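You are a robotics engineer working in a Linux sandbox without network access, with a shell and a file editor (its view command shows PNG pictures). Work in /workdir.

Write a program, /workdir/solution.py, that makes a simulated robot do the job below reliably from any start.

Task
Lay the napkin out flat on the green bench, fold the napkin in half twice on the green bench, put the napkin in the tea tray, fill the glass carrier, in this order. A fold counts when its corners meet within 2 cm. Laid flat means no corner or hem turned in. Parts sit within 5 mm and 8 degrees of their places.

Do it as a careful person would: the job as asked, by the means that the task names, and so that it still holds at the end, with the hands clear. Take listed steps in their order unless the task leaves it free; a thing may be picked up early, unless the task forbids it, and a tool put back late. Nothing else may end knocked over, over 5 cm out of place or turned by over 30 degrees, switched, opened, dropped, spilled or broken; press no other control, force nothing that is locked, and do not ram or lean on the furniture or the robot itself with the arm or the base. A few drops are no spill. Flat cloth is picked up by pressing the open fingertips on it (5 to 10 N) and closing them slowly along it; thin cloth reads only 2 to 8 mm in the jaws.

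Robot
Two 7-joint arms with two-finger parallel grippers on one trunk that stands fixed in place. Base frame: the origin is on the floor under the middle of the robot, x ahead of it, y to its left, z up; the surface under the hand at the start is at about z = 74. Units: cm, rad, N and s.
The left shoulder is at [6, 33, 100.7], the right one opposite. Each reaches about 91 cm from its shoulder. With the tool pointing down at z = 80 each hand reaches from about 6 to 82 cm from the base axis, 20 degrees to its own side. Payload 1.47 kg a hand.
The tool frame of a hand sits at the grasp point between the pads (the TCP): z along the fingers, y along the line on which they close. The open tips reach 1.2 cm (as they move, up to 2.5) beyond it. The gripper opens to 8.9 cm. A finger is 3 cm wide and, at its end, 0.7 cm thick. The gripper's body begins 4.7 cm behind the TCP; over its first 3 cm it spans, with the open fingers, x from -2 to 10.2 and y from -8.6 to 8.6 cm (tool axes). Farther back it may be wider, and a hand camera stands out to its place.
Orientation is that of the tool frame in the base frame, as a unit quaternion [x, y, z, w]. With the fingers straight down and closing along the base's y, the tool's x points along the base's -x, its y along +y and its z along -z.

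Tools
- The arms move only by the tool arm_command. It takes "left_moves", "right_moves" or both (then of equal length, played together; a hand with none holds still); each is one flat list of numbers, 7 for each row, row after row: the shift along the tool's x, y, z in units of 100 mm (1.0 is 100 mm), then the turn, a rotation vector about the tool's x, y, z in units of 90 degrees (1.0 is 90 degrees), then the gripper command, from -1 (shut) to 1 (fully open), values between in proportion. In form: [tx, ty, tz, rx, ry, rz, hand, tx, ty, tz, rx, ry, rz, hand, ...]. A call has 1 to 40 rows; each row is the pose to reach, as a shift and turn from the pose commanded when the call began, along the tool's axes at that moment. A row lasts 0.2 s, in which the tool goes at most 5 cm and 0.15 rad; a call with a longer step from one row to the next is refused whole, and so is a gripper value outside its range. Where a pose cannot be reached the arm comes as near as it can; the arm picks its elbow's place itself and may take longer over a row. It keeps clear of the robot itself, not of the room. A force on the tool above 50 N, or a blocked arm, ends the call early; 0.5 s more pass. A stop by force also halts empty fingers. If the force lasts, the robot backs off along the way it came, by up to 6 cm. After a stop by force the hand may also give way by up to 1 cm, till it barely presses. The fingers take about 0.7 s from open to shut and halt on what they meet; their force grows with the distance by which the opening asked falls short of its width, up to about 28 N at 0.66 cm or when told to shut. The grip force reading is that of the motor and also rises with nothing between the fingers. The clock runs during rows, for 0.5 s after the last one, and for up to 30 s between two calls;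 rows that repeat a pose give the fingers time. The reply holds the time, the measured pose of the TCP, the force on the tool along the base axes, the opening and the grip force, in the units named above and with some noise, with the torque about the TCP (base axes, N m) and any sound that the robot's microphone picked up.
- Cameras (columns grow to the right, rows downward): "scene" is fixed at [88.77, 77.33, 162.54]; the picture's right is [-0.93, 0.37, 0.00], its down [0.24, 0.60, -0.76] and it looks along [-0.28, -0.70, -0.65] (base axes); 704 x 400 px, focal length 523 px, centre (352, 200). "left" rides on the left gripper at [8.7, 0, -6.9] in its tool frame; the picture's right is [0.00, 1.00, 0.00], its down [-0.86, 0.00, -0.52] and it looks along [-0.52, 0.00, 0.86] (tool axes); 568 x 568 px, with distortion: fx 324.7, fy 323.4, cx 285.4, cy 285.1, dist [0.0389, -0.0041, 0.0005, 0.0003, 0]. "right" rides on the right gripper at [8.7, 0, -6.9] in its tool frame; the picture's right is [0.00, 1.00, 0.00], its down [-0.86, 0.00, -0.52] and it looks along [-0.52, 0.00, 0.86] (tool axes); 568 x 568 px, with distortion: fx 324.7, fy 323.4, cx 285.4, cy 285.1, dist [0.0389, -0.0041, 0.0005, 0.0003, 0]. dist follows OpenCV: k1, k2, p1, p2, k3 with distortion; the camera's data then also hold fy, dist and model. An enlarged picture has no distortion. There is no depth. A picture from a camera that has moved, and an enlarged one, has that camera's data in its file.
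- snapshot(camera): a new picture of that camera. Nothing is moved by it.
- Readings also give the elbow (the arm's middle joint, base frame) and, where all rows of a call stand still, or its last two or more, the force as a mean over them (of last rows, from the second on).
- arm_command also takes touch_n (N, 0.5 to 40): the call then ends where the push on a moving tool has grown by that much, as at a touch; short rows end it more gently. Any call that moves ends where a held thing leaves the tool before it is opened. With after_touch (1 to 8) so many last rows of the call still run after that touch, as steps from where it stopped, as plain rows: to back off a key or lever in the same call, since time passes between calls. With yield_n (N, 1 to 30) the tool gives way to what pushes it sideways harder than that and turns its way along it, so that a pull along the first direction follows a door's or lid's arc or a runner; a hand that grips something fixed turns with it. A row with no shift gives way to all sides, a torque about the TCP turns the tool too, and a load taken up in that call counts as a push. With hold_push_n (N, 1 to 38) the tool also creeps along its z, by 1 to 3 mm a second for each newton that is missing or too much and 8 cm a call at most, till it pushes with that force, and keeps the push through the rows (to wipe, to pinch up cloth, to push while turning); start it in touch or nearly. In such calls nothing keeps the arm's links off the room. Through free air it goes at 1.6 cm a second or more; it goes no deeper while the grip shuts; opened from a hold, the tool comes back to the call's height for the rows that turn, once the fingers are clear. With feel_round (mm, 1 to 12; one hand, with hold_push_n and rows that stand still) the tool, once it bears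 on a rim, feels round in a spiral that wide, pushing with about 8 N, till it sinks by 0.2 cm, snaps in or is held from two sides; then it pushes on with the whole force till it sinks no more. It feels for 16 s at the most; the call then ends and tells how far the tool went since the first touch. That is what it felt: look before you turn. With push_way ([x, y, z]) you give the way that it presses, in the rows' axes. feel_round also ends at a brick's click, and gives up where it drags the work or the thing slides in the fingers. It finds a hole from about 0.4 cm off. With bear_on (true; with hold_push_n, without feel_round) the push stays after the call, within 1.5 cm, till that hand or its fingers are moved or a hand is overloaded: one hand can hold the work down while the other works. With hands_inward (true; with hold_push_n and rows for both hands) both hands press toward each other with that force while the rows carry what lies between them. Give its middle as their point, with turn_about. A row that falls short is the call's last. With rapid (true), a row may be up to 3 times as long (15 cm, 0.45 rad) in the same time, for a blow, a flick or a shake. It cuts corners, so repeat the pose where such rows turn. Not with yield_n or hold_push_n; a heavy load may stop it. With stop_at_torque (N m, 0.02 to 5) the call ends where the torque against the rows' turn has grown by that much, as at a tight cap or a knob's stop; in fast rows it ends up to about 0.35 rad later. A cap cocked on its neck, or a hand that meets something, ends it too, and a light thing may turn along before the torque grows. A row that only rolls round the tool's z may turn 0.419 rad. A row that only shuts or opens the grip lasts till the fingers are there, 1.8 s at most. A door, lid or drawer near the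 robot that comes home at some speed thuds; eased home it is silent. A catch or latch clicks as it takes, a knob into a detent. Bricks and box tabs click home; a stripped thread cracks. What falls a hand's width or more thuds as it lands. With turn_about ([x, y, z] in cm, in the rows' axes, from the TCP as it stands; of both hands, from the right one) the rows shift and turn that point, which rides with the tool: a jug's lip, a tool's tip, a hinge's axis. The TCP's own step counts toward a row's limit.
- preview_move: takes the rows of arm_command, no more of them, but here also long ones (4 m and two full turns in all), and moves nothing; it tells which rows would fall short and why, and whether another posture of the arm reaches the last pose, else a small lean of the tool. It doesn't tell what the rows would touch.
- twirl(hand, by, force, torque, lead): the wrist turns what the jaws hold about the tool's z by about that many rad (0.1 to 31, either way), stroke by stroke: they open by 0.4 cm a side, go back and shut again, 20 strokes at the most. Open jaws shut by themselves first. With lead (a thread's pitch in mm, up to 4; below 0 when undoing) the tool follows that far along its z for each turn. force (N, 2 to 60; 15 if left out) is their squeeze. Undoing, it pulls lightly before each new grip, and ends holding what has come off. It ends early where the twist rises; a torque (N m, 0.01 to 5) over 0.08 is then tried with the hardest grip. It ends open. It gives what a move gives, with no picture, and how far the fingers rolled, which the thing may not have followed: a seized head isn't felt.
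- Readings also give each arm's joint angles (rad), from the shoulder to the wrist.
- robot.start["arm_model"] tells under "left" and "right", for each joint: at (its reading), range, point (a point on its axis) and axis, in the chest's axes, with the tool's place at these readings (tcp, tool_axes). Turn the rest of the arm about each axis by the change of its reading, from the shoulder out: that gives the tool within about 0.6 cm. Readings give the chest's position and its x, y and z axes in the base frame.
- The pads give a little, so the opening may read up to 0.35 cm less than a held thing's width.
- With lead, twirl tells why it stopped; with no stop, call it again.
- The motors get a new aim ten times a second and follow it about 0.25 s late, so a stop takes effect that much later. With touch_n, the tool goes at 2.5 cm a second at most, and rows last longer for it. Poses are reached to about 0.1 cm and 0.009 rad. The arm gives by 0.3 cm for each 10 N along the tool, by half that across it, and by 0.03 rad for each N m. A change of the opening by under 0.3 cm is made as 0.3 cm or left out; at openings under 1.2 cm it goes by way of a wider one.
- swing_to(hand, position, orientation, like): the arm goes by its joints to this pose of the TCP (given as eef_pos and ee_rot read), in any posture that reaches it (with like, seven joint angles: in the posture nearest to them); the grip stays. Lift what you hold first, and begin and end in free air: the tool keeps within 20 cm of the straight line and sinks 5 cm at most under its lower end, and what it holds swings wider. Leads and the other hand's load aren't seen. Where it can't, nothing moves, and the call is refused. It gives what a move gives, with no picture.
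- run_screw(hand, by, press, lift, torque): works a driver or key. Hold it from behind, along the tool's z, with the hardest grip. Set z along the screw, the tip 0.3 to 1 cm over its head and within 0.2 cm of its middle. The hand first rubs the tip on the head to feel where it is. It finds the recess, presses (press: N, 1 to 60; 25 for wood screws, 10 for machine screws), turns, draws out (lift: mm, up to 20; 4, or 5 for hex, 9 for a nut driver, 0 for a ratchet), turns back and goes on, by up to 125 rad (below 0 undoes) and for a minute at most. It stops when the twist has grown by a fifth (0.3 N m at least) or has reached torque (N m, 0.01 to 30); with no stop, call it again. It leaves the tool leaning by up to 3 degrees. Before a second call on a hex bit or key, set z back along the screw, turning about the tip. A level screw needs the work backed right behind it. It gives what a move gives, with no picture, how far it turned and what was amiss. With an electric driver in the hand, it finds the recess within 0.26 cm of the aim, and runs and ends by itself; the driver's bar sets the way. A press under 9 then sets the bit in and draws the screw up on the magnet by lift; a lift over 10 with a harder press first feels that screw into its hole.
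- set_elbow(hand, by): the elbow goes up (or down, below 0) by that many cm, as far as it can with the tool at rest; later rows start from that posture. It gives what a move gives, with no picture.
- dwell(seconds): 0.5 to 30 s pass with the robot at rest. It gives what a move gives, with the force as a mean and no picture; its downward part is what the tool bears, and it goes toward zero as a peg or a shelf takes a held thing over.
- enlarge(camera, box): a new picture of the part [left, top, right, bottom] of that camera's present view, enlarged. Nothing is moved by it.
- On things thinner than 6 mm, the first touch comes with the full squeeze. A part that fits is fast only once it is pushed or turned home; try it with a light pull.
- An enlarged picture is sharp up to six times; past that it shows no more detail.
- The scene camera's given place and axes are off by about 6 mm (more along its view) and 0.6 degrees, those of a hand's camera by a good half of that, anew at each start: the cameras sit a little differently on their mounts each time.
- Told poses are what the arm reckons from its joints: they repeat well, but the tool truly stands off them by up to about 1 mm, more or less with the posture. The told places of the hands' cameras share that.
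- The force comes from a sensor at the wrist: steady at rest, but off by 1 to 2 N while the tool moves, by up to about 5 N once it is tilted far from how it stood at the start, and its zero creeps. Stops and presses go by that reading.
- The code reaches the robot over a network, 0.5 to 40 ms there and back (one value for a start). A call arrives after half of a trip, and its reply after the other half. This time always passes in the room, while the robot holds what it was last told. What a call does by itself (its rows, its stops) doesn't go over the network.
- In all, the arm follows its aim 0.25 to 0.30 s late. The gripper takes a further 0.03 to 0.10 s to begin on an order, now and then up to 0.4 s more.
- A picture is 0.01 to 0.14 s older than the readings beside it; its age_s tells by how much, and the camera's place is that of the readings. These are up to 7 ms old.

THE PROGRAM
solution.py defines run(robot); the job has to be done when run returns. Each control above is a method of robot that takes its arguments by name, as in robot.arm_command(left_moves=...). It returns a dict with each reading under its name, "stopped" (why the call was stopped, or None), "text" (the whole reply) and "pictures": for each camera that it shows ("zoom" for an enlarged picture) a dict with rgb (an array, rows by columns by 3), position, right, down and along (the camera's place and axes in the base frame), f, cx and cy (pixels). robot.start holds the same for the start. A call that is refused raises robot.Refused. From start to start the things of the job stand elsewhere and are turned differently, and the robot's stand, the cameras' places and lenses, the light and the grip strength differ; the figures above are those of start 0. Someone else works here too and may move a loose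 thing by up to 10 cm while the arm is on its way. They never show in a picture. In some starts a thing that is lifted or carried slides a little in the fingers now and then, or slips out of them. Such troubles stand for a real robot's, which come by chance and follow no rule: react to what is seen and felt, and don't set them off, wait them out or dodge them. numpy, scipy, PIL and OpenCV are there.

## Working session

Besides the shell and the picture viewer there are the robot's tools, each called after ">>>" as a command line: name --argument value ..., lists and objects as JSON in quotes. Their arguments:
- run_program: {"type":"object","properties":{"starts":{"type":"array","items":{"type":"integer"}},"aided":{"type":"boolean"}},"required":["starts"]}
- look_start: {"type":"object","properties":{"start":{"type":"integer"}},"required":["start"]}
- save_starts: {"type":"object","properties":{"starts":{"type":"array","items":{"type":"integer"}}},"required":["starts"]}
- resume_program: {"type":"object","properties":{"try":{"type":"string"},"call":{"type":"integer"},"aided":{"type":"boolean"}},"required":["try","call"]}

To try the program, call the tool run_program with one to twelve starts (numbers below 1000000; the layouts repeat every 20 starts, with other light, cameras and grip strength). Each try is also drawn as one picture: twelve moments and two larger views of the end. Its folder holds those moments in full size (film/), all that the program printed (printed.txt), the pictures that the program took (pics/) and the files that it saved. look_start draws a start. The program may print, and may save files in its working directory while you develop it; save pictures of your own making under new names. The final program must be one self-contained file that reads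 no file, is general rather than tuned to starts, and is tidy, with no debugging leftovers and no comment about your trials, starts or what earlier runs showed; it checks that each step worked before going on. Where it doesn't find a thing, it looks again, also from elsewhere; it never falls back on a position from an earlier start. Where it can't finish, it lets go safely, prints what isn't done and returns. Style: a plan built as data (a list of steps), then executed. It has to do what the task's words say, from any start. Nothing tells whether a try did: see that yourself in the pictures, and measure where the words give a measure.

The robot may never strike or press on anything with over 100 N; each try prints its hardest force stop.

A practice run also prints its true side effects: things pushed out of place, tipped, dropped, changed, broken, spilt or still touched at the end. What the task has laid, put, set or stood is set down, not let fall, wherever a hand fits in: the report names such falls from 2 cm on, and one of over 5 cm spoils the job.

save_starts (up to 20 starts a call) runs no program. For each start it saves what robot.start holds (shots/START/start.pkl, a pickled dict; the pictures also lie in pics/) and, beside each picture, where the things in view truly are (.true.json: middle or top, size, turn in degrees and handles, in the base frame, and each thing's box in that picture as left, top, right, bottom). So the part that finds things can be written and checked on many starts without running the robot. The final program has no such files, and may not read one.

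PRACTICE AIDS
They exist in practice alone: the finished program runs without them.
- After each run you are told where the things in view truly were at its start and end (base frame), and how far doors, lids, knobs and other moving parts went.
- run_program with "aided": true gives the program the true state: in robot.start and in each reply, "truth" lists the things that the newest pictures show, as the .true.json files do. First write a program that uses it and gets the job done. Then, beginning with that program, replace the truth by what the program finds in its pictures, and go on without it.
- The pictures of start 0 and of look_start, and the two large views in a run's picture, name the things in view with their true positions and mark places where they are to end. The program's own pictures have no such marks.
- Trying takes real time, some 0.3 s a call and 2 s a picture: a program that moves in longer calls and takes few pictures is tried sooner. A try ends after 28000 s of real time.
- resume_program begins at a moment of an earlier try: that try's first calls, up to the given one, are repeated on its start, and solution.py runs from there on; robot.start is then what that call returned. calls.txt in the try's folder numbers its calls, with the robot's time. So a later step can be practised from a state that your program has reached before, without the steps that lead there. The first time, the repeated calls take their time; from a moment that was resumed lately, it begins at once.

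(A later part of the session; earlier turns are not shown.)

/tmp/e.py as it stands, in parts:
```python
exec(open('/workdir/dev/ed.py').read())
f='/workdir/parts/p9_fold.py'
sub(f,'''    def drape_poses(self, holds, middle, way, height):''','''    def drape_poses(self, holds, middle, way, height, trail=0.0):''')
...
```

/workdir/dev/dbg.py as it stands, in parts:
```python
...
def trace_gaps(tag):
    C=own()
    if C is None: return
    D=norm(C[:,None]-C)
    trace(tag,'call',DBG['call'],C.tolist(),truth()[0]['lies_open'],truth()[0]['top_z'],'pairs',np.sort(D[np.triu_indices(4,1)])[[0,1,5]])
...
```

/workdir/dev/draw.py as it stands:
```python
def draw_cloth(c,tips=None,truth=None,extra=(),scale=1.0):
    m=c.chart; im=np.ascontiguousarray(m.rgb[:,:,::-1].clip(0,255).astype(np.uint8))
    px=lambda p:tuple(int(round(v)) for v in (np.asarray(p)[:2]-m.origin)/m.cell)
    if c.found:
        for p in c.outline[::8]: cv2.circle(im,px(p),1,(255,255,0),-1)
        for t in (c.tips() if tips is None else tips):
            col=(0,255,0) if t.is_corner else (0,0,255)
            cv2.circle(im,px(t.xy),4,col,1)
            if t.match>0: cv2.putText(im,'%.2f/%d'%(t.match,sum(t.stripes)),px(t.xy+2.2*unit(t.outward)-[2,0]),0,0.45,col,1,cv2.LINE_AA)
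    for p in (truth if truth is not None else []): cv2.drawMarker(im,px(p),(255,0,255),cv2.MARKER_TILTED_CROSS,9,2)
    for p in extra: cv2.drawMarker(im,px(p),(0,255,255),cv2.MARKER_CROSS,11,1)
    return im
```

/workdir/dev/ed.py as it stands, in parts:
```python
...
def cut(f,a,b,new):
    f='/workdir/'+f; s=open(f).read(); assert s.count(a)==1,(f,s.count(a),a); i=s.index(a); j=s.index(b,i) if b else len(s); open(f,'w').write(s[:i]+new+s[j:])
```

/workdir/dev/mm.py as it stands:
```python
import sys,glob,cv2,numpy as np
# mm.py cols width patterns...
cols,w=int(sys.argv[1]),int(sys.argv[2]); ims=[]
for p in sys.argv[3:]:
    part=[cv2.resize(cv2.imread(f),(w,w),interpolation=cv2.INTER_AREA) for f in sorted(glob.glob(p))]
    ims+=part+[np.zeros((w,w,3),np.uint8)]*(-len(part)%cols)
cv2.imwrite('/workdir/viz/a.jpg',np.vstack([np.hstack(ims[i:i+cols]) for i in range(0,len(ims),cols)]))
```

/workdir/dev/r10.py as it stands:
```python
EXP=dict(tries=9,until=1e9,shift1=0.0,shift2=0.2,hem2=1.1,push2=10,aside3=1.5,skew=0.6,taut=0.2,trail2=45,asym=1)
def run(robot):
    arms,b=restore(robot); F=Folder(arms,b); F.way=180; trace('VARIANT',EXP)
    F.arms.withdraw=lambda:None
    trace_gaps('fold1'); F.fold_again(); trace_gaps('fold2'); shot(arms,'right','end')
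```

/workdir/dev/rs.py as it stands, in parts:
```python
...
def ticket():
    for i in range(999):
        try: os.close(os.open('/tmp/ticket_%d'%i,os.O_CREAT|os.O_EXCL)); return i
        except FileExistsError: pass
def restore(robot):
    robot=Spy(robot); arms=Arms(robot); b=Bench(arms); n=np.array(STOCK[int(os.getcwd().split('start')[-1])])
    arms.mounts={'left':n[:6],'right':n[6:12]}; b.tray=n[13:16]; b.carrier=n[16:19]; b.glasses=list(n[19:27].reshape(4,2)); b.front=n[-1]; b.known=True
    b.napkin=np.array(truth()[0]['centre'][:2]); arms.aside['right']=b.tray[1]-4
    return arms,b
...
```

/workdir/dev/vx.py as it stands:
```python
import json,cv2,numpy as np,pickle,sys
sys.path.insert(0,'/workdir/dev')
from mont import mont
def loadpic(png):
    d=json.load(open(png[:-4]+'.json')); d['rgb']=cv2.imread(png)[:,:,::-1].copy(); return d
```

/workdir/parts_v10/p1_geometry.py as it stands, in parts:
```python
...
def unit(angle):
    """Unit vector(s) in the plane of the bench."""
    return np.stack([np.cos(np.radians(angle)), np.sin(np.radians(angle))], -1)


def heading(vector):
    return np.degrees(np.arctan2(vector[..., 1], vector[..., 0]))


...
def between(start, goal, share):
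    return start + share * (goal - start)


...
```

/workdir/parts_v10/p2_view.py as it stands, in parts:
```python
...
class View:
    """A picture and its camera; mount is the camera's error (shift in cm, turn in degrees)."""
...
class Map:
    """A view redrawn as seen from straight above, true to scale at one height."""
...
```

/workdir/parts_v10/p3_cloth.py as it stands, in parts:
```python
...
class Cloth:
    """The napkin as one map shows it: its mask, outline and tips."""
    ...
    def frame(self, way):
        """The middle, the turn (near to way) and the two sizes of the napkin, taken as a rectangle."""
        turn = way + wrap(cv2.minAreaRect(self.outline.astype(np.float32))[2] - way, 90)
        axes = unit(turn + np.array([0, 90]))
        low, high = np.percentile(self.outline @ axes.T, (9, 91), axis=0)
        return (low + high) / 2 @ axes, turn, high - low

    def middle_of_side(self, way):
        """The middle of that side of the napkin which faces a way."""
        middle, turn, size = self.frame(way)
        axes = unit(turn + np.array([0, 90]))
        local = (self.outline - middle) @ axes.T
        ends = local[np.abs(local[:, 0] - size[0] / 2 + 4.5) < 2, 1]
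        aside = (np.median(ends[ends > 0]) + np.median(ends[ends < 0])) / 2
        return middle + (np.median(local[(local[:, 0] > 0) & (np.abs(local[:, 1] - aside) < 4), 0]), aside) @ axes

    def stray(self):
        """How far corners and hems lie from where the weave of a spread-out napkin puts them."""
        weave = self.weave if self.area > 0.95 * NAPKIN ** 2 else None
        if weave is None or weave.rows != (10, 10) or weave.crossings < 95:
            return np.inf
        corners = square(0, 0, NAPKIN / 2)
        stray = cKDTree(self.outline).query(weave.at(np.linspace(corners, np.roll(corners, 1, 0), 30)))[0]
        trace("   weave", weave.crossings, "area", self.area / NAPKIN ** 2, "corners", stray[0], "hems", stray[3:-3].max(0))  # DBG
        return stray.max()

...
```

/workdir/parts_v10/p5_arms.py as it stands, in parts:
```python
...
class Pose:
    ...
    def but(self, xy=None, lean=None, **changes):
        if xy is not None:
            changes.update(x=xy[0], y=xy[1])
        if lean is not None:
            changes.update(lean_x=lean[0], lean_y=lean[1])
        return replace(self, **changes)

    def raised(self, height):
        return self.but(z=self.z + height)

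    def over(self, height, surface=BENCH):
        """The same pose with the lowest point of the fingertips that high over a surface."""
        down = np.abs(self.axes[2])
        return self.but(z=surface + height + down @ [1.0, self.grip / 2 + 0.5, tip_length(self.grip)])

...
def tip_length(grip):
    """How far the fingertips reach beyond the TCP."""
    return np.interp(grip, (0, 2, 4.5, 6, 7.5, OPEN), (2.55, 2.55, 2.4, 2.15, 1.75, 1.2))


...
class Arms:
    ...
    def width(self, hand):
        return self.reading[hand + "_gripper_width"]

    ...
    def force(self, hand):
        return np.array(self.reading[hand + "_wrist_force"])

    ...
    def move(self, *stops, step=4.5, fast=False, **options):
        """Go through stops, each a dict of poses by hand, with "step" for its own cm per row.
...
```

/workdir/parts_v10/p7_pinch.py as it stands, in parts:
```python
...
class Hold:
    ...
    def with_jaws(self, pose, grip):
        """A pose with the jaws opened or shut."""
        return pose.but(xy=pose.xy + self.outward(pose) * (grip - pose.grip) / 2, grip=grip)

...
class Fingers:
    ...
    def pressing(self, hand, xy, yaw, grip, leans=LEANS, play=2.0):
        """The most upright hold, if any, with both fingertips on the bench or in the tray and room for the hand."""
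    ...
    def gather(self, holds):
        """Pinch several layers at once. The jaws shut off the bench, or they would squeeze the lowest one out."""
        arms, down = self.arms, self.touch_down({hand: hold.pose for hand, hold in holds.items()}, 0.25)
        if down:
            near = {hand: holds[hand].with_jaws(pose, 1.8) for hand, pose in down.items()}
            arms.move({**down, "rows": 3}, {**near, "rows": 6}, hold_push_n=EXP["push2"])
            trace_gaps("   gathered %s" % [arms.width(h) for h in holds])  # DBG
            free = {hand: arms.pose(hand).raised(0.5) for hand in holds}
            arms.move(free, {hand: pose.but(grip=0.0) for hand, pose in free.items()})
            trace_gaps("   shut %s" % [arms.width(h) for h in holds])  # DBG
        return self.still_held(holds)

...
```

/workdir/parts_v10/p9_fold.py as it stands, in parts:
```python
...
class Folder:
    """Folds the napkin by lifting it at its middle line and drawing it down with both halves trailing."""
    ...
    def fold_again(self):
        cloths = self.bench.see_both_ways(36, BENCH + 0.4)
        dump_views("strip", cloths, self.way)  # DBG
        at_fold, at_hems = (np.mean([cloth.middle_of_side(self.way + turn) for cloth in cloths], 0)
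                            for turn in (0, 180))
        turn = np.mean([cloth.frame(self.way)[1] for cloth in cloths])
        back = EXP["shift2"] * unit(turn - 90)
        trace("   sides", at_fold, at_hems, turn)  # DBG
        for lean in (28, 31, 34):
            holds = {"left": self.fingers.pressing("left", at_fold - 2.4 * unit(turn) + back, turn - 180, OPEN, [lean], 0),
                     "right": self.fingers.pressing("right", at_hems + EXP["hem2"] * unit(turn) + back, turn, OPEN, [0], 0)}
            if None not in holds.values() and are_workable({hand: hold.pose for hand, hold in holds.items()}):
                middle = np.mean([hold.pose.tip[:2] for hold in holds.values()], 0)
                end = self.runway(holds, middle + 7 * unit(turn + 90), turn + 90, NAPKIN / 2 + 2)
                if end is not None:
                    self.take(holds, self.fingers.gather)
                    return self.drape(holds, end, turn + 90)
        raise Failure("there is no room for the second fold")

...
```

```bash
cd /workdir; cat runs/056*/log.txt runs/057*/log.txt | cut -c1-200;  python3 dev/h9.py '05[4-7]*' | sed 's/np.int64(\([0-9]\))/\1/g'; cut -c1-250 runs/056*/moves.txt
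```

```text
147 VARIANT {tries: 9, until: 1000000000.0, shift1: 0.0, shift2: 0.2, hem2: 1.1, push2: 10, aside3: 1.5, skew: 0.6, taut: 0.2, trail2: 45, asym: 1}
147 fold1 call 0 [[49.9, -30.5, 74.1], [49.9, -30.0, 74.2], [50.2, 3.5, 74.2], [49.8, 3.5, 74.1]] 0.5 75.5 pairs [0.41 0.51 34.]
154 sides [33.73 -12.69] [50.81 -13.24] 180.09
154 runway (0.2, [42.93, -20.76]) [42.93 -19.76]
165 gathered [1.78, 1.78] call 10 [[51.5, -26.0, 74.1], [51.5, -25.1, 74.2], [50.3, -0.3, 74.2], [50.1, -0.4, 74.1]] 0.39 77.1 pairs [0.24 0.91 25.73]
171 shut [0.67, 0.41] call 11 [[50.7, -26.4, 74.1], [50.7, -25.4, 74.2], [50.2, -0.4, 74.2], [49.9, -0.3, 74.1]] 0.39 77.1 pairs [0.33 1. 26.11]
173 hung way 270 call 13 [[50.0, 3.5, 74.9], [49.8, 2.5, 77.0], [49.5, 3.2, 76.4], [48.7, 3.1, 76.0]] 0.08 91.7 pairs [0.9 0.97 2.33]
178 landed call 14 [[49.3, -7.2, 74.1], [50.8, -10.8, 74.1], [49.1, -8.3, 74.4], [48.2, -8.2, 74.2]] 0.22 77.7 pairs [0.93 1.16 3.9]
182 fold2 call 16 [[49.8, -6.9, 74.1], [51.1, -10.6, 74.1], [49.4, -7.9, 74.2], [48.6, -7.8, 74.2]] 0.25 77.4 pairs [0.81 1.08 3.92]
275 VARIANT {tries: 9, until: 1000000000.0, shift1: 0.0, shift2: 0.2, hem2: 1.1, push2: 10, aside3: 1.5, skew: 0.6, taut: 0.2, trail2: 45, asym: 1}
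275 fold1 call 0 [[52.8, 4.2, 74.6], [52.6, -29.6, 74.6], [52.7, -29.9, 75.1], [52.6, 3.4, 74.5]] 0.52 75.5 pairs [0.59 0.83 34.1]
280 sides [36.82 -13.73] [54.15 -13.11] 180.63
280 runway (0.0, [46.21, -20.21]) [46.21 -20.21]
291 gathered [1.87, 1.65] call 8 [[52.6, 0.3, 74.5], [53.4, -25.4, 74.5], [53.5, -25.6, 75.0], [52.5, -0.6, 74.6]] 0.39 78.3 pairs [0.55 0.91 25.92]
292 shut [1.03, 0.29] call 9 [[53.2, -0.3, 74.5], [53.1, -25.3, 74.6], [53.2, -25.5, 75.0], [53.0, -1.2, 74.6]] 0.39 78.4 pairs [0.46 0.93 25.2]
295 hung way 271 call 11 [[54.1, 2.1, 76.4], [51.1, 1.4, 76.6], [51.9, 0.9, 76.8], [53.9, 5.0, 77.2]] 0.08 92.9 pairs [0.96 2.54 4.6]
300 landed call 12 [[54.1, -7.6, 74.5], [50.9, -8.3, 74.1], [52.2, -9.6, 74.1], [53.2, -7.9, 74.7]] 0.22 78.7 pairs [0.97 1.84 3.3]
305 fold2 call 14 [[54.6, -7.7, 74.5], [51.3, -8.3, 74.1], [52.5, -9.6, 74.1], [53.6, -8.0, 74.7]] 0.28 75.9 pairs [1.06 1.77 3.38]
054_start97  [1, 0, 3, 2] strip out [ 0.5  0.0] x [-0.1 -0.1 -0.1  0.3] | hung [-0.5  1.2 -0.1 -0.4] x [ 0.6  0.2 -0.9  0.2] | end [-1.5  1.1  0.1  0.2] x [ 0.8  0.3 -0.9 -0.3] 2.65]  [0.37, 0.3] 
055_start95  [2, 1, 0, 3] strip out [-0.3  0.8] x [-0.2 -0.3  0.3  0.1] | hung [ 0.1  0.0  0.1 -0.2] x [-0.5 -1.0  1.2  0.3] | end [-0.8 -0.0  0.5  0.3] x [-0.5 -1.2  1.2  0.5] 2.41]  [0.35, 0.24] 
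056_start97 147 VARIANT {tries: 9, until: 1000000000.0, shift1: 0.0, shift2: 0.2, hem2: 1.1, push2: 10, aside3: 1.5, skew: 0.6, taut: 0.2, trail2: 45, asym: 1}
056_start97  [1, 0, 3, 2] strip out [ 0.5  0.0] x [-0.1 -0.1 -0.1  0.3] | hung [-0.9  1.2  0.1 -0.3] x [ 0.3  0.5 -0.8  0.0] | end [-2.3  1.4  0.5  0.4] x [ 1.4  0.1 -1.1 -0.3] 3.92]  [0.67, 0.41] 
057_start95 275 VARIANT {tries: 9, until: 1000000000.0, shift1: 0.0, shift2: 0.2, hem2: 1.1, push2: 10, aside3: 1.5, skew: 0.6, taut: 0.2, trail2: 45, asym: 1}
057_start95  [2, 1, 0, 3] strip out [-0.3  0.8] x [-0.2 -0.3  0.3  0.1] | hung [-0.0  0.2  0.3 -0.5] x [-0.9 -1.7  1.3  1.2] | end [-1.2  0.1  0.7  0.4] x [-0.5 -1.7  1.6  0.6] 3.38]  [1.03, 0.29] 
1 148.6 real 2 r [ 42.   -6.4 101.1  90.4  -0.3 -15.9] w8.88 F[0.3, 0.1, -0.1] J[-16   6  61 105 -16  84 139] 
3 150.6 real 5 r [ 41.9  -6.4 101.1  90.3  -0.5 -16. ] w8.88 F[0.2, -0.6, 0.0] J[ 42   3   1 105 -12  83 135] 
4 152.8 real 7 r [ 42.  -16.8 101.  234.3   0.1   9.7] w8.88 F[0.3, -0.2, -0.3] J[ 46 -21 -23 130   1  65 -31] 
5 153.8 real 8 r [ 41.9 -19.4 100.9 270.2   0.   15.8] w8.88 F[0.2, 0.1, -0.3] J[ 52 -27 -35 133   0  63 -70] 
7 156.8 real 12 l [ 38.1  35.9 102.   86.9  -0.2  -0.1] w3.0 F[0.4, 0.0, 0.0] J[ -4 -30  -1 136  -1  74 -98] 
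8 159.6 real 16 l [ 35.6 -12.5  80.8   0.2  28.    0.2] w8.88 F[0.3, 0.0, 0.0] J[ 29  28  37 118 -65  46 -68] r [ 49.6 -13.   80.7 180.1  -0.3   0.5] w8.88 F[0.2, -0.2, -0.2] J[ 49  18 -25 125  12  39  15] 
9 160.9 real 19 l [ 35.6 -12.5  75.9   0.2  28.    0.2] w8.88 F[0.0, 0.1, 2.3] J[ 32  34  34 117 -73  44 -61] r [ 49.8 -13.1  75.4 180.1   0.   -0.2] w8.88 F[0.1, -0.2, 0.2] J[ 47  25 -21 126  16  32  13] 
10 164.8 real 41 l [ 35.5 -12.8  77.    0.   28.6  -0.6] w1.78 F[1.4, -0.2, 13.0] J[ 32  32  34 118 -72  44 -61] r [ 50.1 -12.9  76.6 180.1   0.5   0.3] w1.78 F[0.2, 0.7, 13.4] J[ 47  24 -22 125  16  33  13] 
11 170.6 real 66 l [ 35.4 -12.6  77.   -0.1  28.5  -0. ] w0.67 F[0.4, -0.2, 5.4] J[ 32  32  34 118 -72  44 -62] r [ 49.9 -12.9  76.6 180.    0.3   0.1] w0.41 F[0.3, 0.5, 6.9] J[ 47  23 -22 126  16  33  13] 
12 172.7 real 80 l [35.1  2.4 91.8  2.6 27.5  1.2] w0.37 F[0.0, 0.5, -0.4] J[  19  -17   35  147  -24   34 -105] r [ 49.4   2.2  91.4 182.6   0.1  -0.3] w0.41 F[0.1, 0.0, -0.2] J[ 56  21 -19 100   7  61  32] 
14 177.8 real 106 l [ 35.1 -21.   77.5   2.7  28.1   1.2] w0.37 F[-0.4, 0.4, 3.4] J[ 40  45  36  98 -68  56 -65] r [ 49.6 -20.9  77.3 182.6  -0.3  -0. ] w0.41 F[0.4, -0.8, 3.1] J[ 41  18 -25 132  14  32   3] 
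15 181.3 real 122 l [ 35.1 -25.4  77.    2.6  28.2   1.2] w2.96 F[0.0, 0.4, 0.3] J[ 45  52  36  86 -68  60 -68] r [ 49.5 -25.4  76.9 182.6  -0.5  -0.1] w3.0 F[0.2, -0.3, -0.4] J[ 36  17 -25 134  14  31  -3] 
16 182.3 real 125 l [ 35.2 -25.6  82.    2.6  28.1   1.2] w2.96 F[0.4, 0.0, 0.0] J[ 44  47  38  86 -64  63 -71] r [ 49.6 -25.5  81.8 182.5  -0.2  -0. ] w3.0 F[0.1, -0.1, -0.4] J[ 38  10 -28 134   8  38   2] 
```

```bash
cd /workdir; cat dev/ed.py; sed -i "s#/workdir/parts/#parts/#" /tmp/e.py; python3 /tmp/e.py && sed -i 's/free = {hand: arms.pose(hand).raised(0.5) for hand in holds}/free = {hand: arms.pose(hand).raised(EXP["free2"]) for hand in holds}/' parts/p7_pinch.py && sed -i 's/asym=1)/asym=1,free2=0.9)/' dev/r10.py && python3 dev/build.py dev dev/rs.py dev/r10.py && grep -n "EXP" dev/mock.py && sed -i 's/EXP=dict(/EXP=dict(taut=0.2,trail2=45,asym=1,free2=0.9,/' dev/mock.py && python3 dev/t11.py 17,15,6
```

```text
def sub(f,a,b):
    f='/workdir/'+f; s=open(f).read(); assert s.count(a)==1,(f,s.count(a),a); open(f,'w').write(s.replace(a,b))
def cut(f,a,b,new):
    f='/workdir/'+f; s=open(f).read(); assert s.count(a)==1,(f,s.count(a),a); i=s.index(a); j=s.index(b,i) if b else len(s); open(f,'w').write(s[:i]+new+s[j:])
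1998 lines
```

```bash
cd /workdir; head -12 dev/mock.py; cat dev/load.py
```

```text
exec(open('/workdir/solution.py').read())
import pickle,sys,json,glob,copy
sys.path.insert(0,'/workdir/dev'); from vx import loadpic
os.chdir('/workdir/viz')
QUIET=[False]
_tr=trace
def trace(*a):
    if not QUIET[0]: print(*a)
def save(im,tag): pass
def trace_move(arms,goal):
    for h,p in goal.items():
        if not within_reach(h,p): print('      (out of model reach)',h,p.numbers)
import sys,glob,time; sys.path.insert(0,'/workdir/dev')
from vx import *
for f in sorted(glob.glob('/workdir/parts/p[1-4]*.py'))+['/workdir/dev/draw.py']: exec(compile(open(f).read(),f,'exec'))
np.set_printoptions(precision=2,suppress=True,linewidth=200)
```

```bash
cd /workdir; timeout 200 python3 dev/t11.py 17,15,6 2>&1 | tail -30
```

```text
17 [ 48.75 -12.95] 0.0
       runway (np.float64(0.9097298999508674), array([ 34.75, -12.95])) [ 34.75 -12.95]
    worst [1.1 6.1]
       runway (np.float64(0.2), array([ 41.98, -20.75])) [ 41.98 -19.75]
    worst [1.4 3.7] [28.  0.]
    worst [2.5 9. ] [0. 0.] 2s
15 [ 51.75 -14.05] -2.0
       runway (np.float64(0.0), array([ 37.76, -13.56])) [ 37.76 -13.56]
    worst [1.3 6.1]
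       runway (np.float64(0.0), array([ 44.74, -20.61])) [ 44.74 -20.61]
    worst [3.5 3.5] [27.98 -0.98]
    worst [2.5 9. ] [-0.  0.] 2s
6 [ 50.05 -29.55] 0.0
       runway (np.float64(0.0), array([ 36.05, -29.55])) [ 36.05 -29.55]
    worst [2.6 6.1]
       runway (np.float64(0.2), array([ 43.27, -35.35])) [ 43.27 -36.35]
    worst [2.8 1.2] [ 34.23 -14.74]
    worst [2.5 9. ] [-0. -0.] 2s
```

>>> resume_program --try "053_start97" --call 90 --aided true

```text
start 97: the program ran to its end; ended at 184 s after 17 calls; force stops 0; side effects: none; picture: runs/058_start97/film.png
truly, at the start (base frame, cm): napkin middle [47.0, -15.0, 76.1], its own corners [[48.4, -13.5, 74.1], [37.5, -20.2, 74.6], [41.4, -12.5, 75.2], [48.2, -17.6, 78.9]], 17% lying open; green bench top [64.8, -14.8, 74.0], turned -90.0 degrees; tea tray top [47.5, -45.7, 74.4], turned -113.0 degrees; glass carrier middle [53.5, 11.9, 80.7], turned -92.0 degrees; chai glass middle [32.0, 8.5, 78.0], turned -93.0 degrees; chai glass middle [31.6, 19.5, 78.0], turned -90.0 degrees; chai glass middle [40.4, 7.6, 78.0], turned -89.0 degrees; chai glass middle [41.7, 19.9, 78.0], turned -86.0 degrees; tea tray middle [47.5, -45.7, 75.1], turned -113.0 degrees
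truly, at the end (base frame, cm): napkin middle [41.2, -16.6, 74.6], its own corners [[49.4, -7.4, 74.1], [50.6, -9.7, 74.1], [48.9, -9.1, 74.4], [48.3, -8.8, 74.4]], 25% lying open; green bench top [64.8, -14.8, 74.0], turned -90.0 degrees; glass carrier middle [53.5, 11.9, 80.7], turned -92.0 degrees; chai glass middle [32.0, 8.5, 78.0], turned -93.0 degrees; chai glass middle [31.6, 19.5, 78.0], turned -90.0 degrees; chai glass middle [40.4, 7.6, 78.0], turned -89.0 degrees; chai glass middle [41.7, 19.9, 78.0], turned -86.0 degrees; tea tray middle [47.5, -45.7, 75.1], turned -113.0 degrees
```

>>> resume_program --try "053_start95" --call 146 --aided true

```text
start 95: the program ran to its end; ended at 307 s after 15 calls; force stops 0; side effects: none; picture: runs/059_start95/film.png
truly, at the start (base frame, cm): napkin middle [47.0, -15.0, 76.1], its own corners [[48.4, -13.5, 74.1], [37.5, -20.2, 74.6], [41.4, -12.5, 75.2], [48.2, -17.6, 78.9]], 17% lying open; green bench top [64.8, -14.8, 74.0], turned -90.0 degrees; tea tray top [45.1, -46.8, 74.4], turned -100.0 degrees; glass carrier middle [55.8, 14.2, 80.7], turned -119.0 degrees; chai glass middle [31.6, 7.4, 78.0], turned -93.0 degrees; chai glass middle [30.9, 20.2, 78.0], turned -88.0 degrees; chai glass middle [41.6, 9.6, 78.0], turned -94.0 degrees; chai glass middle [40.4, 18.2, 78.0], turned -89.0 degrees; tea tray middle [45.1, -46.8, 75.1], turned -100.0 degrees
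truly, at the end (base frame, cm): napkin middle [45.3, -15.1, 74.3], its own corners [[54.5, -6.2, 74.6], [52.2, -7.6, 74.1], [52.8, -8.1, 74.1], [54.6, -7.9, 74.6]], 28% lying open; green bench top [64.8, -14.8, 74.0], turned -90.0 degrees; tea tray top [44.6, -47.0, 74.4], turned -98.0 degrees; glass carrier middle [55.8, 14.2, 80.7], turned -119.0 degrees; chai glass middle [31.6, 7.4, 78.0], turned -93.0 degrees; chai glass middle [30.9, 20.2, 78.0], turned -88.0 degrees; chai glass middle [41.6, 9.6, 78.0], turned -94.0 degrees; chai glass middle [40.4, 18.2, 78.0], turned -89.0 degrees; tea tray middle [44.6, -47.0, 75.1], turned -98.0 degrees
```

```bash
cd /workdir; cat runs/058*/log.txt runs/059*/log.txt | grep -v -E "VARIANT|runway|sides|fold1" | cut -c1-200;  python3 dev/h9.py '05[89]*' | grep -v VARIANT | sed 's/np.int64(\([0-9]\))/\1/g'; tail -7 runs/058*/moves.txt | sed 's/J\[[^]]*\]//g'
```

```text
164 gathered [1.85, 2.37] call 10 [[51.6, -29.0, 74.1], [51.6, -28.4, 74.2], [50.4, -4.0, 74.2], [50.2, -4.1, 74.1]] 0.37 77.4 pairs [0.24 0.61 25.03]
170 shut [0.37, 0.37] call 11 [[51.1, -29.3, 74.1], [50.9, -28.8, 74.2], [50.3, -3.9, 74.2], [50.1, -4.0, 74.1]] 0.38 77.4 pairs [0.24 0.55 25.41]
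172 hung way 270 call 13 [[48.7, 2.2, 74.7], [49.3, 1.5, 76.5], [49.2, 3.3, 76.3], [48.6, 3.2, 76.0]] 0.07 91.7 pairs [0.68 1.64 2.02]
177 landed call 14 [[49.3, -7.0, 74.1], [50.5, -9.3, 74.1], [49.8, -8.1, 74.5], [49.1, -7.9, 74.4]] 0.23 77.5 pairs [0.73 0.97 2.59]
184 fold2 call 16 [[49.4, -7.4, 74.1], [50.6, -9.7, 74.1], [48.9, -9.1, 74.4], [48.3, -8.8, 74.4]] 0.25 77.1 pairs [0.67 1.8 2.59]
287 gathered [1.96, 2.0] call 8 [[52.4, -2.8, 74.5], [53.7, -28.5, 74.5], [53.8, -28.7, 74.9], [52.4, -4.0, 74.5]] 0.38 78.0 pairs [0.46 1.2 25.94]
293 shut [0.92, 0.33] call 9 [[52.4, -2.7, 74.5], [53.6, -28.5, 74.6], [53.7, -28.8, 75.1], [52.4, -3.9, 74.5]] 0.38 78.1 pairs [0.59 1.2 26.14]
295 hung way 271 call 11 [[54.0, 3.4, 74.7], [51.8, 0.7, 76.7], [52.4, 0.1, 76.6], [53.9, 3.7, 76.6]] 0.06 92.5 pairs [0.85 1.93 4.13]
301 landed call 12 [[54.2, -6.0, 74.6], [52.0, -7.4, 74.1], [52.6, -8.0, 74.1], [54.4, -7.7, 74.7]] 0.25 77.9 pairs [0.85 1.71 2.66]
307 fold2 call 14 [[54.5, -6.2, 74.6], [52.2, -7.6, 74.1], [52.8, -8.1, 74.1], [54.6, -7.9, 74.6]] 0.28 76.0 pairs [0.78 1.7 2.74]
058_start97  [1, 0, 3, 2] strip out [ 0.5  0.0] x [-0.1 -0.1 -0.1  0.3] | hung [-0.6  1.2 -0.1 -0.4] x [ 0.3 -0.3 -0.3  0.3] | end [-1.0  1.3 -0.1 -0.4] x [ 1.3  0.1 -1.0 -0.4] 2.59]  [0.37, 0.37] 
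059_start95  [2, 1, 0, 3] strip out [-0.3  0.8] x [-0.2 -0.2  0.3  0.1] | hung [-0.4 -0.5  1.5 -0.4] x [-0.6 -1.2  1.0  0.9] | end [-0.6 -0.1  1.2 -0.5] x [-0.7 -1.3  1.0  1.1] 2.74]  [0.92, 0.33] 
9 160.8 real 21 l [ 35.6 -12.5  75.9  -0.4  27.8   0.1] w8.88 F[0.1, 0.3, 1.4]  r [ 49.7 -13.   75.6 180.5  -0.3   0.1] w8.88 F[0.1, 0.1, 0.0]  
10 163.8 real 41 l [ 35.7 -16.5  77.    0.   28.4  -0.3] w1.85 F[-2.1, 3.7, 23.3]  r [ 50.1 -16.3  76.4 180.6   0.3   0.5] w2.37 F[-4.3, -1.8, 22.5]  
11 169.5 real 74 l [ 35.7 -16.2  77.   -0.2  27.9  -0.2] w0.37 F[0.0, 0.3, 7.0]  r [ 50.  -16.4  76.6 180.2  -0.1   0.1] w0.37 F[-0.2, -1.0, 10.0]  
12 171.9 real 89 l [34.6  2.3 91.6  2.5 28.   1.3] w0.37 F[4.0, 0.4, -0.2]  r [ 49.4   2.2  91.2 182.6  -0.1  -0.2] w0.37 F[-3.2, -0.8, -0.5]  
14 177.3 real 130 l [ 35.  -20.7  77.3   2.6  28.1   1.7] w0.41 F[4.5, 0.4, 2.3]  r [ 49.9 -22.5  76.6 182.7  -0.6  44.8] w0.33 F[-4.6, 0.8, 0.1]  
15 182.3 real 161 l [ 34.6 -25.5  77.1   2.6  28.    1. ] w3.0 F[0.4, 0.4, 3.3]  r [ 50.2 -25.5  77.  182.2   0.2   0. ] w3.03 F[0.0, 0.0, 0.2]  
16 184.1 real 167 l [ 34.7 -25.4  81.9   2.5  27.8   1.2] w3.0 F[0.0, 0.0, 0.2]  r [ 49.9 -25.4  81.8 182.1   0.2   0. ] w3.03 F[0.0, -0.2, -0.3]  
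```

```bash
cd /workdir; python3 dev/mm.py 4 480 'runs/05[45]*/d*fold2.jpg' 'runs/053_start9[457]/d*fold2.jpg' 'runs/053_start{81}/d*fold2.jpg' 'runs/053_start100/d*fold2.jpg' 2>&1; python3 - <<'EOF'
import glob,cv2,numpy as np
fs=sorted(glob.glob('/workdir/runs/05[45]*/d*fold2.jpg'))+[f for s in (97,95,94,100,81,86) for f in sorted(glob.glob('/workdir/runs/053_start%d/d*fold2.jpg'%s))[:2 if s==97 else 1]]
ims=[cv2.putText(cv2.resize(cv2.imread(f),(500,500)),f.split('/')[-2],(5,20),0,0.6,(255,255,255),2) for f in fs]
cv2.imwrite('/workdir/viz/a.jpg',np.vstack([np.hstack(ims[i:i+3]) for i in (0,3,6)]))
EOF
grep FLAT runs/053*/log.txt | cut -c1-160
```

```text
runs/053_start100/log.txt:140 FLAT 0 [[33.9, -37.5, 74.1], [67.7, -34.6, 74.1], [65.3, -1.2, 74.1], [31.3, -3.8, 74.1]]
runs/053_start81/log.txt:134 FLAT 0 [[35.6, -34.6, 74.1], [68.7, -28.6, 74.3], [63.0, 4.3, 74.1], [29.8, -1.4, 74.1]]
runs/053_start81/log.txt:465 FLAT 0 [[31.9, 3.0, 74.1], [33.4, -30.6, 74.1], [66.9, -28.7, 74.2], [65.3, 4.6, 74.3]]
runs/053_start82/log.txt:427 FLAT 0 [[35.1, -32.6, 75.4], [68.6, -28.3, 74.4], [63.4, 4.6, 74.5], [30.4, -0.2, 74.7]]
runs/053_start84/log.txt:229 FLAT 0 [[34.3, -7.8, 74.1], [30.5, -41.0, 74.1], [63.6, -44.8, 74.1], [67.7, -12.0, 74.1]]
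runs/053_start86/log.txt:467 FLAT 0 [[63.1, -11.4, 75.2], [29.9, -12.8, 74.1], [32.1, -46.0, 74.1], [65.5, -44.2, 74.1]]
runs/053_start94/log.txt:291 FLAT 0 [[34.9, -43.8, 74.1], [68.2, -43.3, 74.2], [67.7, -10.2, 74.5], [34.0, -10.0, 74.7]]
runs/053_start95/log.txt:238 FLAT 0 [[35.1, 0.4, 74.1], [34.9, -32.7, 74.1], [67.8, -33.9, 74.2], [68.8, -0.3, 74.4]]
runs/053_start97/log.txt:113 FLAT 0 [[33.5, -30.6, 74.1], [67.2, -28.6, 74.1], [64.9, 4.9, 74.1], [31.3, 2.9, 74.1]]
runs/053_start97/log.txt:517 FLAT 0 [[32.0, 3.8, 74.1], [32.8, -29.9, 74.1], [66.2, -28.9, 74.1], [65.7, 4.4, 74.1]]
runs/053_start99/log.txt:119 FLAT 0 [[32.5, -13.9, 74.1], [31.9, -47.6, 74.1], [65.2, -48.1, 74.4], [66.2, -14.5, 74.2]]
```

View /workdir/viz/a.jpg

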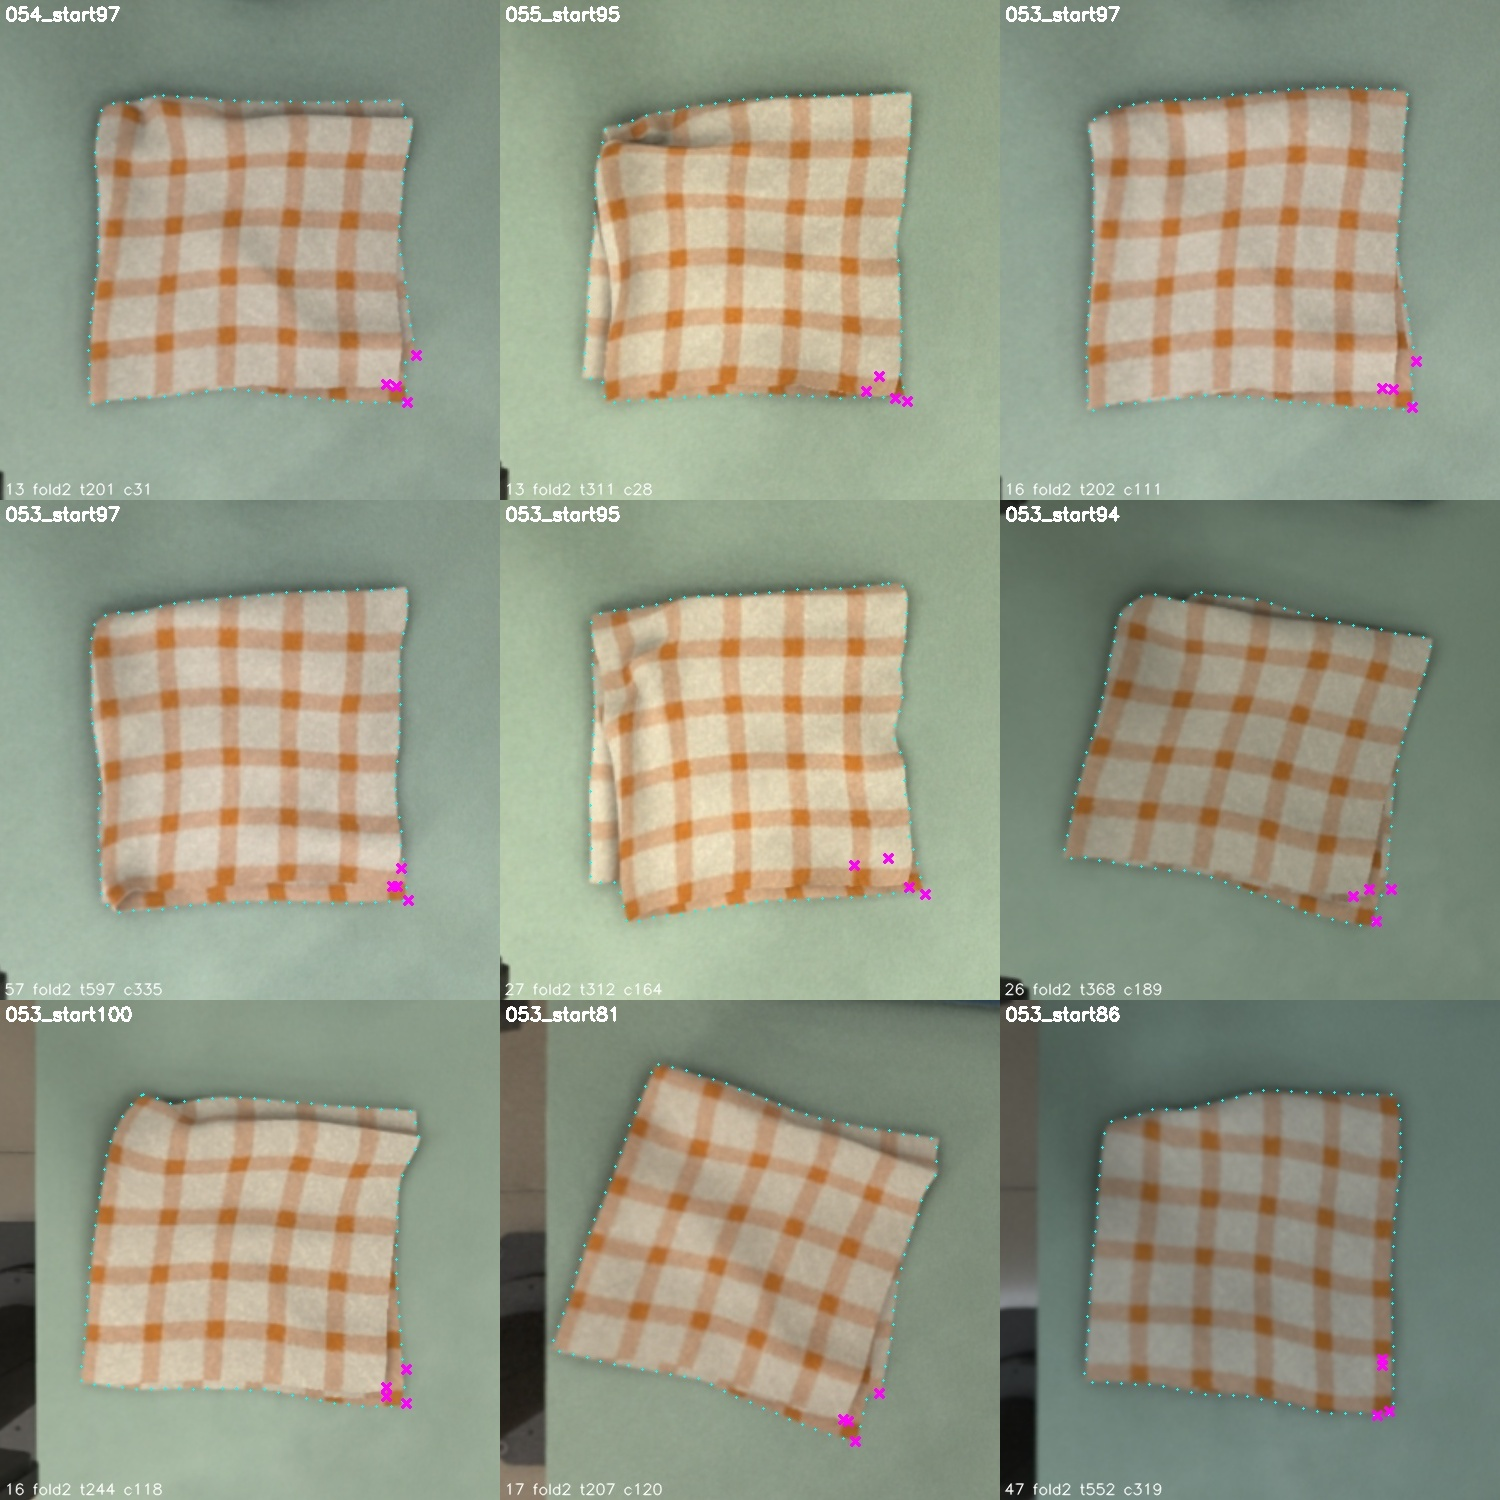

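```bash
cd /workdir; cat > /tmp/e.py <<'EOF'
exec(open('/workdir/dev/ed.py').read())
f='parts/p7_pinch.py'
cut(f,'''            near = {hand: holds[hand].with_jaws(pose, 1.8)''','''            trace_gaps("   shut''','''            closing = [{hand: holds[hand].with_jaws(pose, grip).raised(tip_length(grip) - tip_length(pose.grip))
                        for hand, pose in down.items() for grip in [between(pose.grip, EXP["near"], share)]}
                       for share in (0, 0, 0, 0.15, 0.3, 0.45, 0.6, 0.8, 1, 1)]
            arms.move(*closing, hold_push_n=EXP["push2"])
            trace_gaps("   gathered %s" % [(arms.width(h), arms.force(h)[2]) for h in holds])  # DBG
            arms.move({hand: arms.pose(hand).raised(0.2 + 0.03 * arms.force(hand)[2]) for hand in holds})
            arms.move({hand: arms.pose(hand).but(grip=0.0).over(EXP["free2"]) for hand in holds})
''')
f='parts/p3_cloth.py'
cut(f,'''    def middle_of_side(self, way):''','''    def stray(self):''','''    def ends_of_side(self, way):
        """The two ends of that side of the napkin which faces a way, the right one first."""
        middle, turn, size = self.frame(way)
        axes, ends = unit(turn + np.array([0, 90])), []
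        for side in (-1, 1):
            local = (self.outline - middle) @ axes.T * (1, side)
            short = size / 2 - local
            ahead, aside = (np.median(local[(np.abs(short[:, 1 - k] - 3.5) < 2) & (local[:, k] > 0), k]) for k in (0, 1))
            ends.append(middle + (ahead, side * aside) @ axes)
        return np.array(ends)

    def depth(self, point, way):
        """How far the outline lies from a point within it, going one way."""
        local = (self.outline - point) @ unit(way + np.array([0, 90])).T
        return np.median(local[(local[:, 0] > 0) & (np.abs(local[:, 1]) < 4), 0])

''')
f='parts/p9_fold.py'
cut(f,'''        at_fold, at_hems = (np.mean''','''            if None not in holds.values() and are_workable''','''        ends = np.mean([cloth.ends_of_side(self.way + 180) for cloth in cloths], 0)
        turn = heading(ends[1] - ends[0]) % 360 + 90 + EXP["skew2"]
        inside = ends.mean(0) + 8 * unit(turn) + EXP["shift2"] * unit(turn - 90)
        at_fold, at_hems = (inside + np.mean([cloth.depth(inside, way) for cloth in cloths]) * unit(way)
                            for way in (turn, turn + 180))
        trace("   sides", ends, at_fold, at_hems, turn)  # DBG
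        for lean in (28, 31, 34):
            holds = {"left": self.fingers.pressing("left", at_fold - 2.4 * unit(turn), turn - 180, EXP["open2"], [lean], 0),
                     "right": self.fingers.pressing("right", at_hems + EXP["hem2"] * unit(turn), turn, EXP["open2"], [0], 0)}
''')
EOF
python3 /tmp/e.py
cat > dev/r10.py <<'EOF'
EXP=dict(tries=9,until=1e9,shift1=0.0,shift2=-0.1,skew2=0,hem2=1.2,push2=9,aside3=1.5,skew=0.6,taut=0.1,trail2=45,asym=0,free2=0.5,near=1.8,open2=6.8)
def run(robot):
    arms,b=restore(robot); F=Folder(arms,b); F.way=180
    EXP.update([{},{}][ticket()]); trace('VARIANT',EXP)
    F.lay_over=lambda *a:None
    trace_gaps('fold1'); F.fold_again(); trace_gaps('fold2')
EOF
python3 dev/build.py dev dev/rs.py dev/r10.py; rm -f /tmp/ticket_*
cat > dev/lv.py <<'EOF'
exec(open('/workdir/dev/load.py').read())
import pickle
def trace(*a): pass
def load_views(f,half=26,cell=0.1,front=0):
    d=pickle.load(open(f,'rb')); out=[]
    for pic,place,axes,centre,z in d['views']:
        pic=dict(pic,rgb=cv2.imdecode(pic['rgb'],1)); v=View(pic); v.place,v.axes=place,axes
        out.append(Cloth(Map(v,centre,half,z,cell),centre[0]-half+2))
    return d,out
EOF
python3 - <<'EOF'
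exec(open('/workdir/dev/lv.py').read())
for f in sorted(glob.glob('/workdir/runs/053*/views*strip.pkl')):
    d,cl=load_views(f,20); e=np.mean([c.ends_of_side(d['way']+180) for c in cl],0); C=d['own'][:,:2]; o=np.argsort(C[:,1]); P=np.array([C[o[:2]].mean(0),C[o[2:]].mean(0)])
    print(f[14:27],(e-P).ravel(),'turn %.1f true %.1f frame %.1f'%(heading(e[1]-e[0])%360+90,heading(P[1]-P[0])+90,np.mean([c.frame(d['way'])[1] for c in cl])))
EOF
```

```text
2009 lines
053_start100/ [-0.04 -0.22  0.08  0.  ] turn 181.6 true 181.8 frame 181.9
053_start81/v [ 0.23 -0.06  0.22 -0.15] turn 185.5 true 185.5 frame 185.9
053_start81/v [ 0.37 -0.16  0.53 -0.03] turn 185.8 true 186.1 frame 185.8
053_start82/v [ 1.31 -0.09  0.58  0.64] turn 183.6 true 182.4 frame 184.2
053_start84/v [1.75 0.11 0.18 0.23] turn 174.2 true 171.6 frame 174.4
053_start86/v [ 0.31 -0.04  0.58  0.07] turn 179.9 true 180.3 frame 180.3
053_start94/v [ 0.31 -0.29  0.43  0.44] turn 179.8 true 180.0 frame 180.2
053_start95/v [ 0.82 -0.55  0.48  0.07] turn 180.5 true 179.9 frame 180.6
053_start97/v [ 0.12 -0.05  0.33  0.18] turn 179.5 true 179.8 frame 180.2
053_start97/v [ 0.15 -0.68  0.26  0.27] turn 178.5 true 178.6 frame 178.3
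053_start99/v [ 1.47 -0.21  0.52 -0.13] turn 180.5 true 178.9 frame 180.0
```

>>> resume_program --try "053_start97" --call 90 --aided true

```text
start 97: the program ran to its end; ended at 174 s after 15 calls; force stops 0; side effects: napkin is still touched; picture: runs/060_start97/film.png
truly, at the start (base frame, cm): napkin middle [47.0, -15.0, 76.1], its own corners [[48.4, -13.5, 74.1], [37.5, -20.2, 74.6], [41.4, -12.5, 75.2], [48.2, -17.6, 78.9]], 17% lying open; green bench top [64.8, -14.8, 74.0], turned -90.0 degrees; tea tray top [47.5, -45.7, 74.4], turned -113.0 degrees; glass carrier middle [53.5, 11.9, 80.7], turned -92.0 degrees; chai glass middle [32.0, 8.5, 78.0], turned -93.0 degrees; chai glass middle [31.6, 19.5, 78.0], turned -90.0 degrees; chai glass middle [40.4, 7.6, 78.0], turned -89.0 degrees; chai glass middle [41.7, 19.9, 78.0], turned -86.0 degrees; tea tray middle [47.5, -45.7, 75.1], turned -113.0 degrees
truly, at the end (base frame, cm): napkin middle [41.2, -14.7, 74.5], its own corners [[47.8, -5.4, 74.1], [48.7, -7.5, 74.1], [49.6, -6.7, 74.1], [48.2, -5.8, 74.4]], 25% lying open; green bench top [64.8, -14.8, 74.0], turned -90.0 degrees; glass carrier middle [53.5, 11.9, 80.7], turned -92.0 degrees; chai glass middle [32.0, 8.5, 78.0], turned -93.0 degrees; chai glass middle [31.6, 19.5, 78.0], turned -90.0 degrees; chai glass middle [40.4, 7.6, 78.0], turned -89.0 degrees; chai glass middle [41.7, 19.9, 78.0], turned -86.0 degrees; tea tray middle [47.5, -45.7, 75.1], turned -113.0 degrees
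```

>>> resume_program --try "053_start95" --call 146 --aided true

```text
start 95: the program ran to its end; ended at 298 s after 13 calls; force stops 0; side effects: napkin is still touched; picture: runs/061_start95/film.png
truly, at the start (base frame, cm): napkin middle [47.0, -15.0, 76.1], its own corners [[48.4, -13.5, 74.1], [37.5, -20.2, 74.6], [41.4, -12.5, 75.2], [48.2, -17.6, 78.9]], 17% lying open; green bench top [64.8, -14.8, 74.0], turned -90.0 degrees; tea tray top [45.1, -46.8, 74.4], turned -100.0 degrees; glass carrier middle [55.8, 14.2, 80.7], turned -119.0 degrees; chai glass middle [31.6, 7.4, 78.0], turned -93.0 degrees; chai glass middle [30.9, 20.2, 78.0], turned -88.0 degrees; chai glass middle [41.6, 9.6, 78.0], turned -94.0 degrees; chai glass middle [40.4, 18.2, 78.0], turned -89.0 degrees; tea tray middle [45.1, -46.8, 75.1], turned -100.0 degrees
truly, at the end (base frame, cm): napkin middle [44.4, -14.7, 74.6], its own corners [[51.1, -5.1, 75.1], [51.7, -6.7, 74.1], [52.0, -6.9, 74.1], [51.9, -6.9, 75.1]], 24% lying open; green bench top [64.8, -14.8, 74.0], turned -90.0 degrees; tea tray top [44.6, -47.0, 74.4], turned -98.0 degrees; glass carrier middle [55.8, 14.2, 80.7], turned -119.0 degrees; chai glass middle [31.6, 7.4, 78.0], turned -93.0 degrees; chai glass middle [30.9, 20.2, 78.0], turned -88.0 degrees; chai glass middle [41.6, 9.6, 78.0], turned -94.0 degrees; chai glass middle [40.4, 18.2, 78.0], turned -89.0 degrees; tea tray middle [44.6, -47.0, 75.1], turned -98.0 degrees
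```

```bash
cd /workdir; sed -i 's/w\[1\]==.sides.: turn=float(w\[-1\])/w[1]=="sides": turn=float(w[-1])/' dev/h9.py; cat runs/060*/log.txt runs/061*/log.txt | grep -v -E "VARIANT|runway|fold[12]" | cut -c1-200;  python3 dev/h9.py '06[01]*' | grep -v VARIANT | sed 's/np.int64(\([0-9]\))/\1/g'; tail -6 runs/060*/moves.txt | sed 's/J\[[^]]*\]//g'
```

```text
154 sides [[50.09 -30.19]
 [50.3 3.65]] [33.7 -13.27] [50.81 -13.37] 179.64
164 gathered [(1.85, 10.0), (1.59, 7.5)] call 10 [[50.9, -27.6, 74.1], [50.9, -27.1, 74.2], [49.9, 1.2, 74.2], [49.5, 1.2, 74.1]] 0.43 77.0 pairs [0.41 0.51 28.83]
166 shut [0.41, 0.22] call 12 [[49.9, -27.7, 74.1], [49.8, -27.1, 74.2], [50.2, 0.5, 74.3], [49.7, 0.7, 74.1]] 0.42 77.2 pairs [0.57 0.62 28.4]
168 hung way 270 call 14 [[47.9, 3.8, 75.0], [48.7, 1.7, 76.8], [49.3, 3.7, 76.4], [48.4, 3.8, 75.7]] 0.07 93.0 pairs [0.86 1.14 2.88]
174 landed call 15 [[47.8, -5.4, 74.1], [48.7, -7.5, 74.1], [49.6, -6.7, 74.1], [48.2, -5.8, 74.4]] 0.25 77.3 pairs [0.64 1.2 2.28]
280 sides [[53.47 -30.33]
 [53.25 3.98]] [36.85 -13.38] [54.16 -13.27] 180.36
288 gathered [(1.72, 11.3), (1.72, 9.0)] call 8 [[52.8, 1.9, 74.5], [53.3, -26.8, 74.6], [53.5, -27.0, 75.1], [52.6, 1.0, 74.6]] 0.43 77.0 pairs [0.57 0.93 28.91]
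290 shut [0.29, 0.24] call 10 [[52.4, 0.8, 74.5], [52.5, -26.9, 74.6], [52.6, -27.1, 75.1], [52.2, 0.1, 74.6]] 0.41 77.3 pairs [0.55 0.73 27.91]
292 hung way 270 call 12 [[51.2, 2.1, 75.2], [51.8, 0.7, 76.9], [51.9, -0.3, 76.8], [52.1, 5.6, 77.9]] 0.09 93.0 pairs [1.01 2.28 6.]
298 landed call 13 [[51.1, -5.1, 75.1], [51.7, -6.7, 74.1], [52.0, -6.9, 74.1], [51.9, -6.9, 75.1]] 0.24 77.4 pairs [0.36 1. 2.25]
9 160.8 real 31 l [ 35.2 -13.3  76.6  -0.7  28.2  -0.2] w6.81 F[0.1, 0.3, 0.2]  r [ 49.6 -13.4  76.2 179.5   0.    0.1] w6.81 F[0.5, 0.0, -0.1]  
10 163.9 real 49 l [ 35.7 -13.5  77.   -0.5  28.4  -0.5] w1.85 F[-0.4, 1.5, 10.0]  r [ 49.9 -13.3  76.7 179.4   0.5  -0. ] w1.59 F[0.8, -0.2, 7.5]  
11 164.7 real 54 l [ 35.6 -13.3  77.1  -0.6  28.2  -0.5] w1.81 F[0.7, -0.2, 2.2]  r [ 49.7 -13.3  76.7 179.4   0.5  -0.1] w1.59 F[1.1, 0.1, 2.5]  
12 166.0 real 65 l [ 35.6 -13.3  77.1  -0.7  28.2   0.1] w0.41 F[0.2, 0.4, -0.1]  r [ 49.6 -13.4  76.9 179.5   0.    0.1] w0.22 F[-0.2, -0.1, -0.2]  
13 168.1 real 87 l [34.9  2.8 93.   0.  28.2 -0.5] w0.37 F[4.9, 0.4, -0.1]  r [ 49.6   2.8  92.9 179.7  -0.2  -0.5] w0.22 F[-5.0, -0.2, -0.3]  
15 173.8 real 132 l [ 34.8 -20.3  77.5  -0.5  28.1  -0.3] w0.41 F[4.4, 0.4, 2.9]  r [ 49.8 -22.1  76.6 179.9   0.   45. ] w0.22 F[-5.0, 0.8, 1.8]  Traceback (most recent call last):
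  File "/workdir/dev/h9.py", line 13, in <module>
    if w[1]=="sides": turn=float(w[-1])
                           ~~~~~^^^^^^^
ValueError: could not convert string to float: '-30.19]'
```

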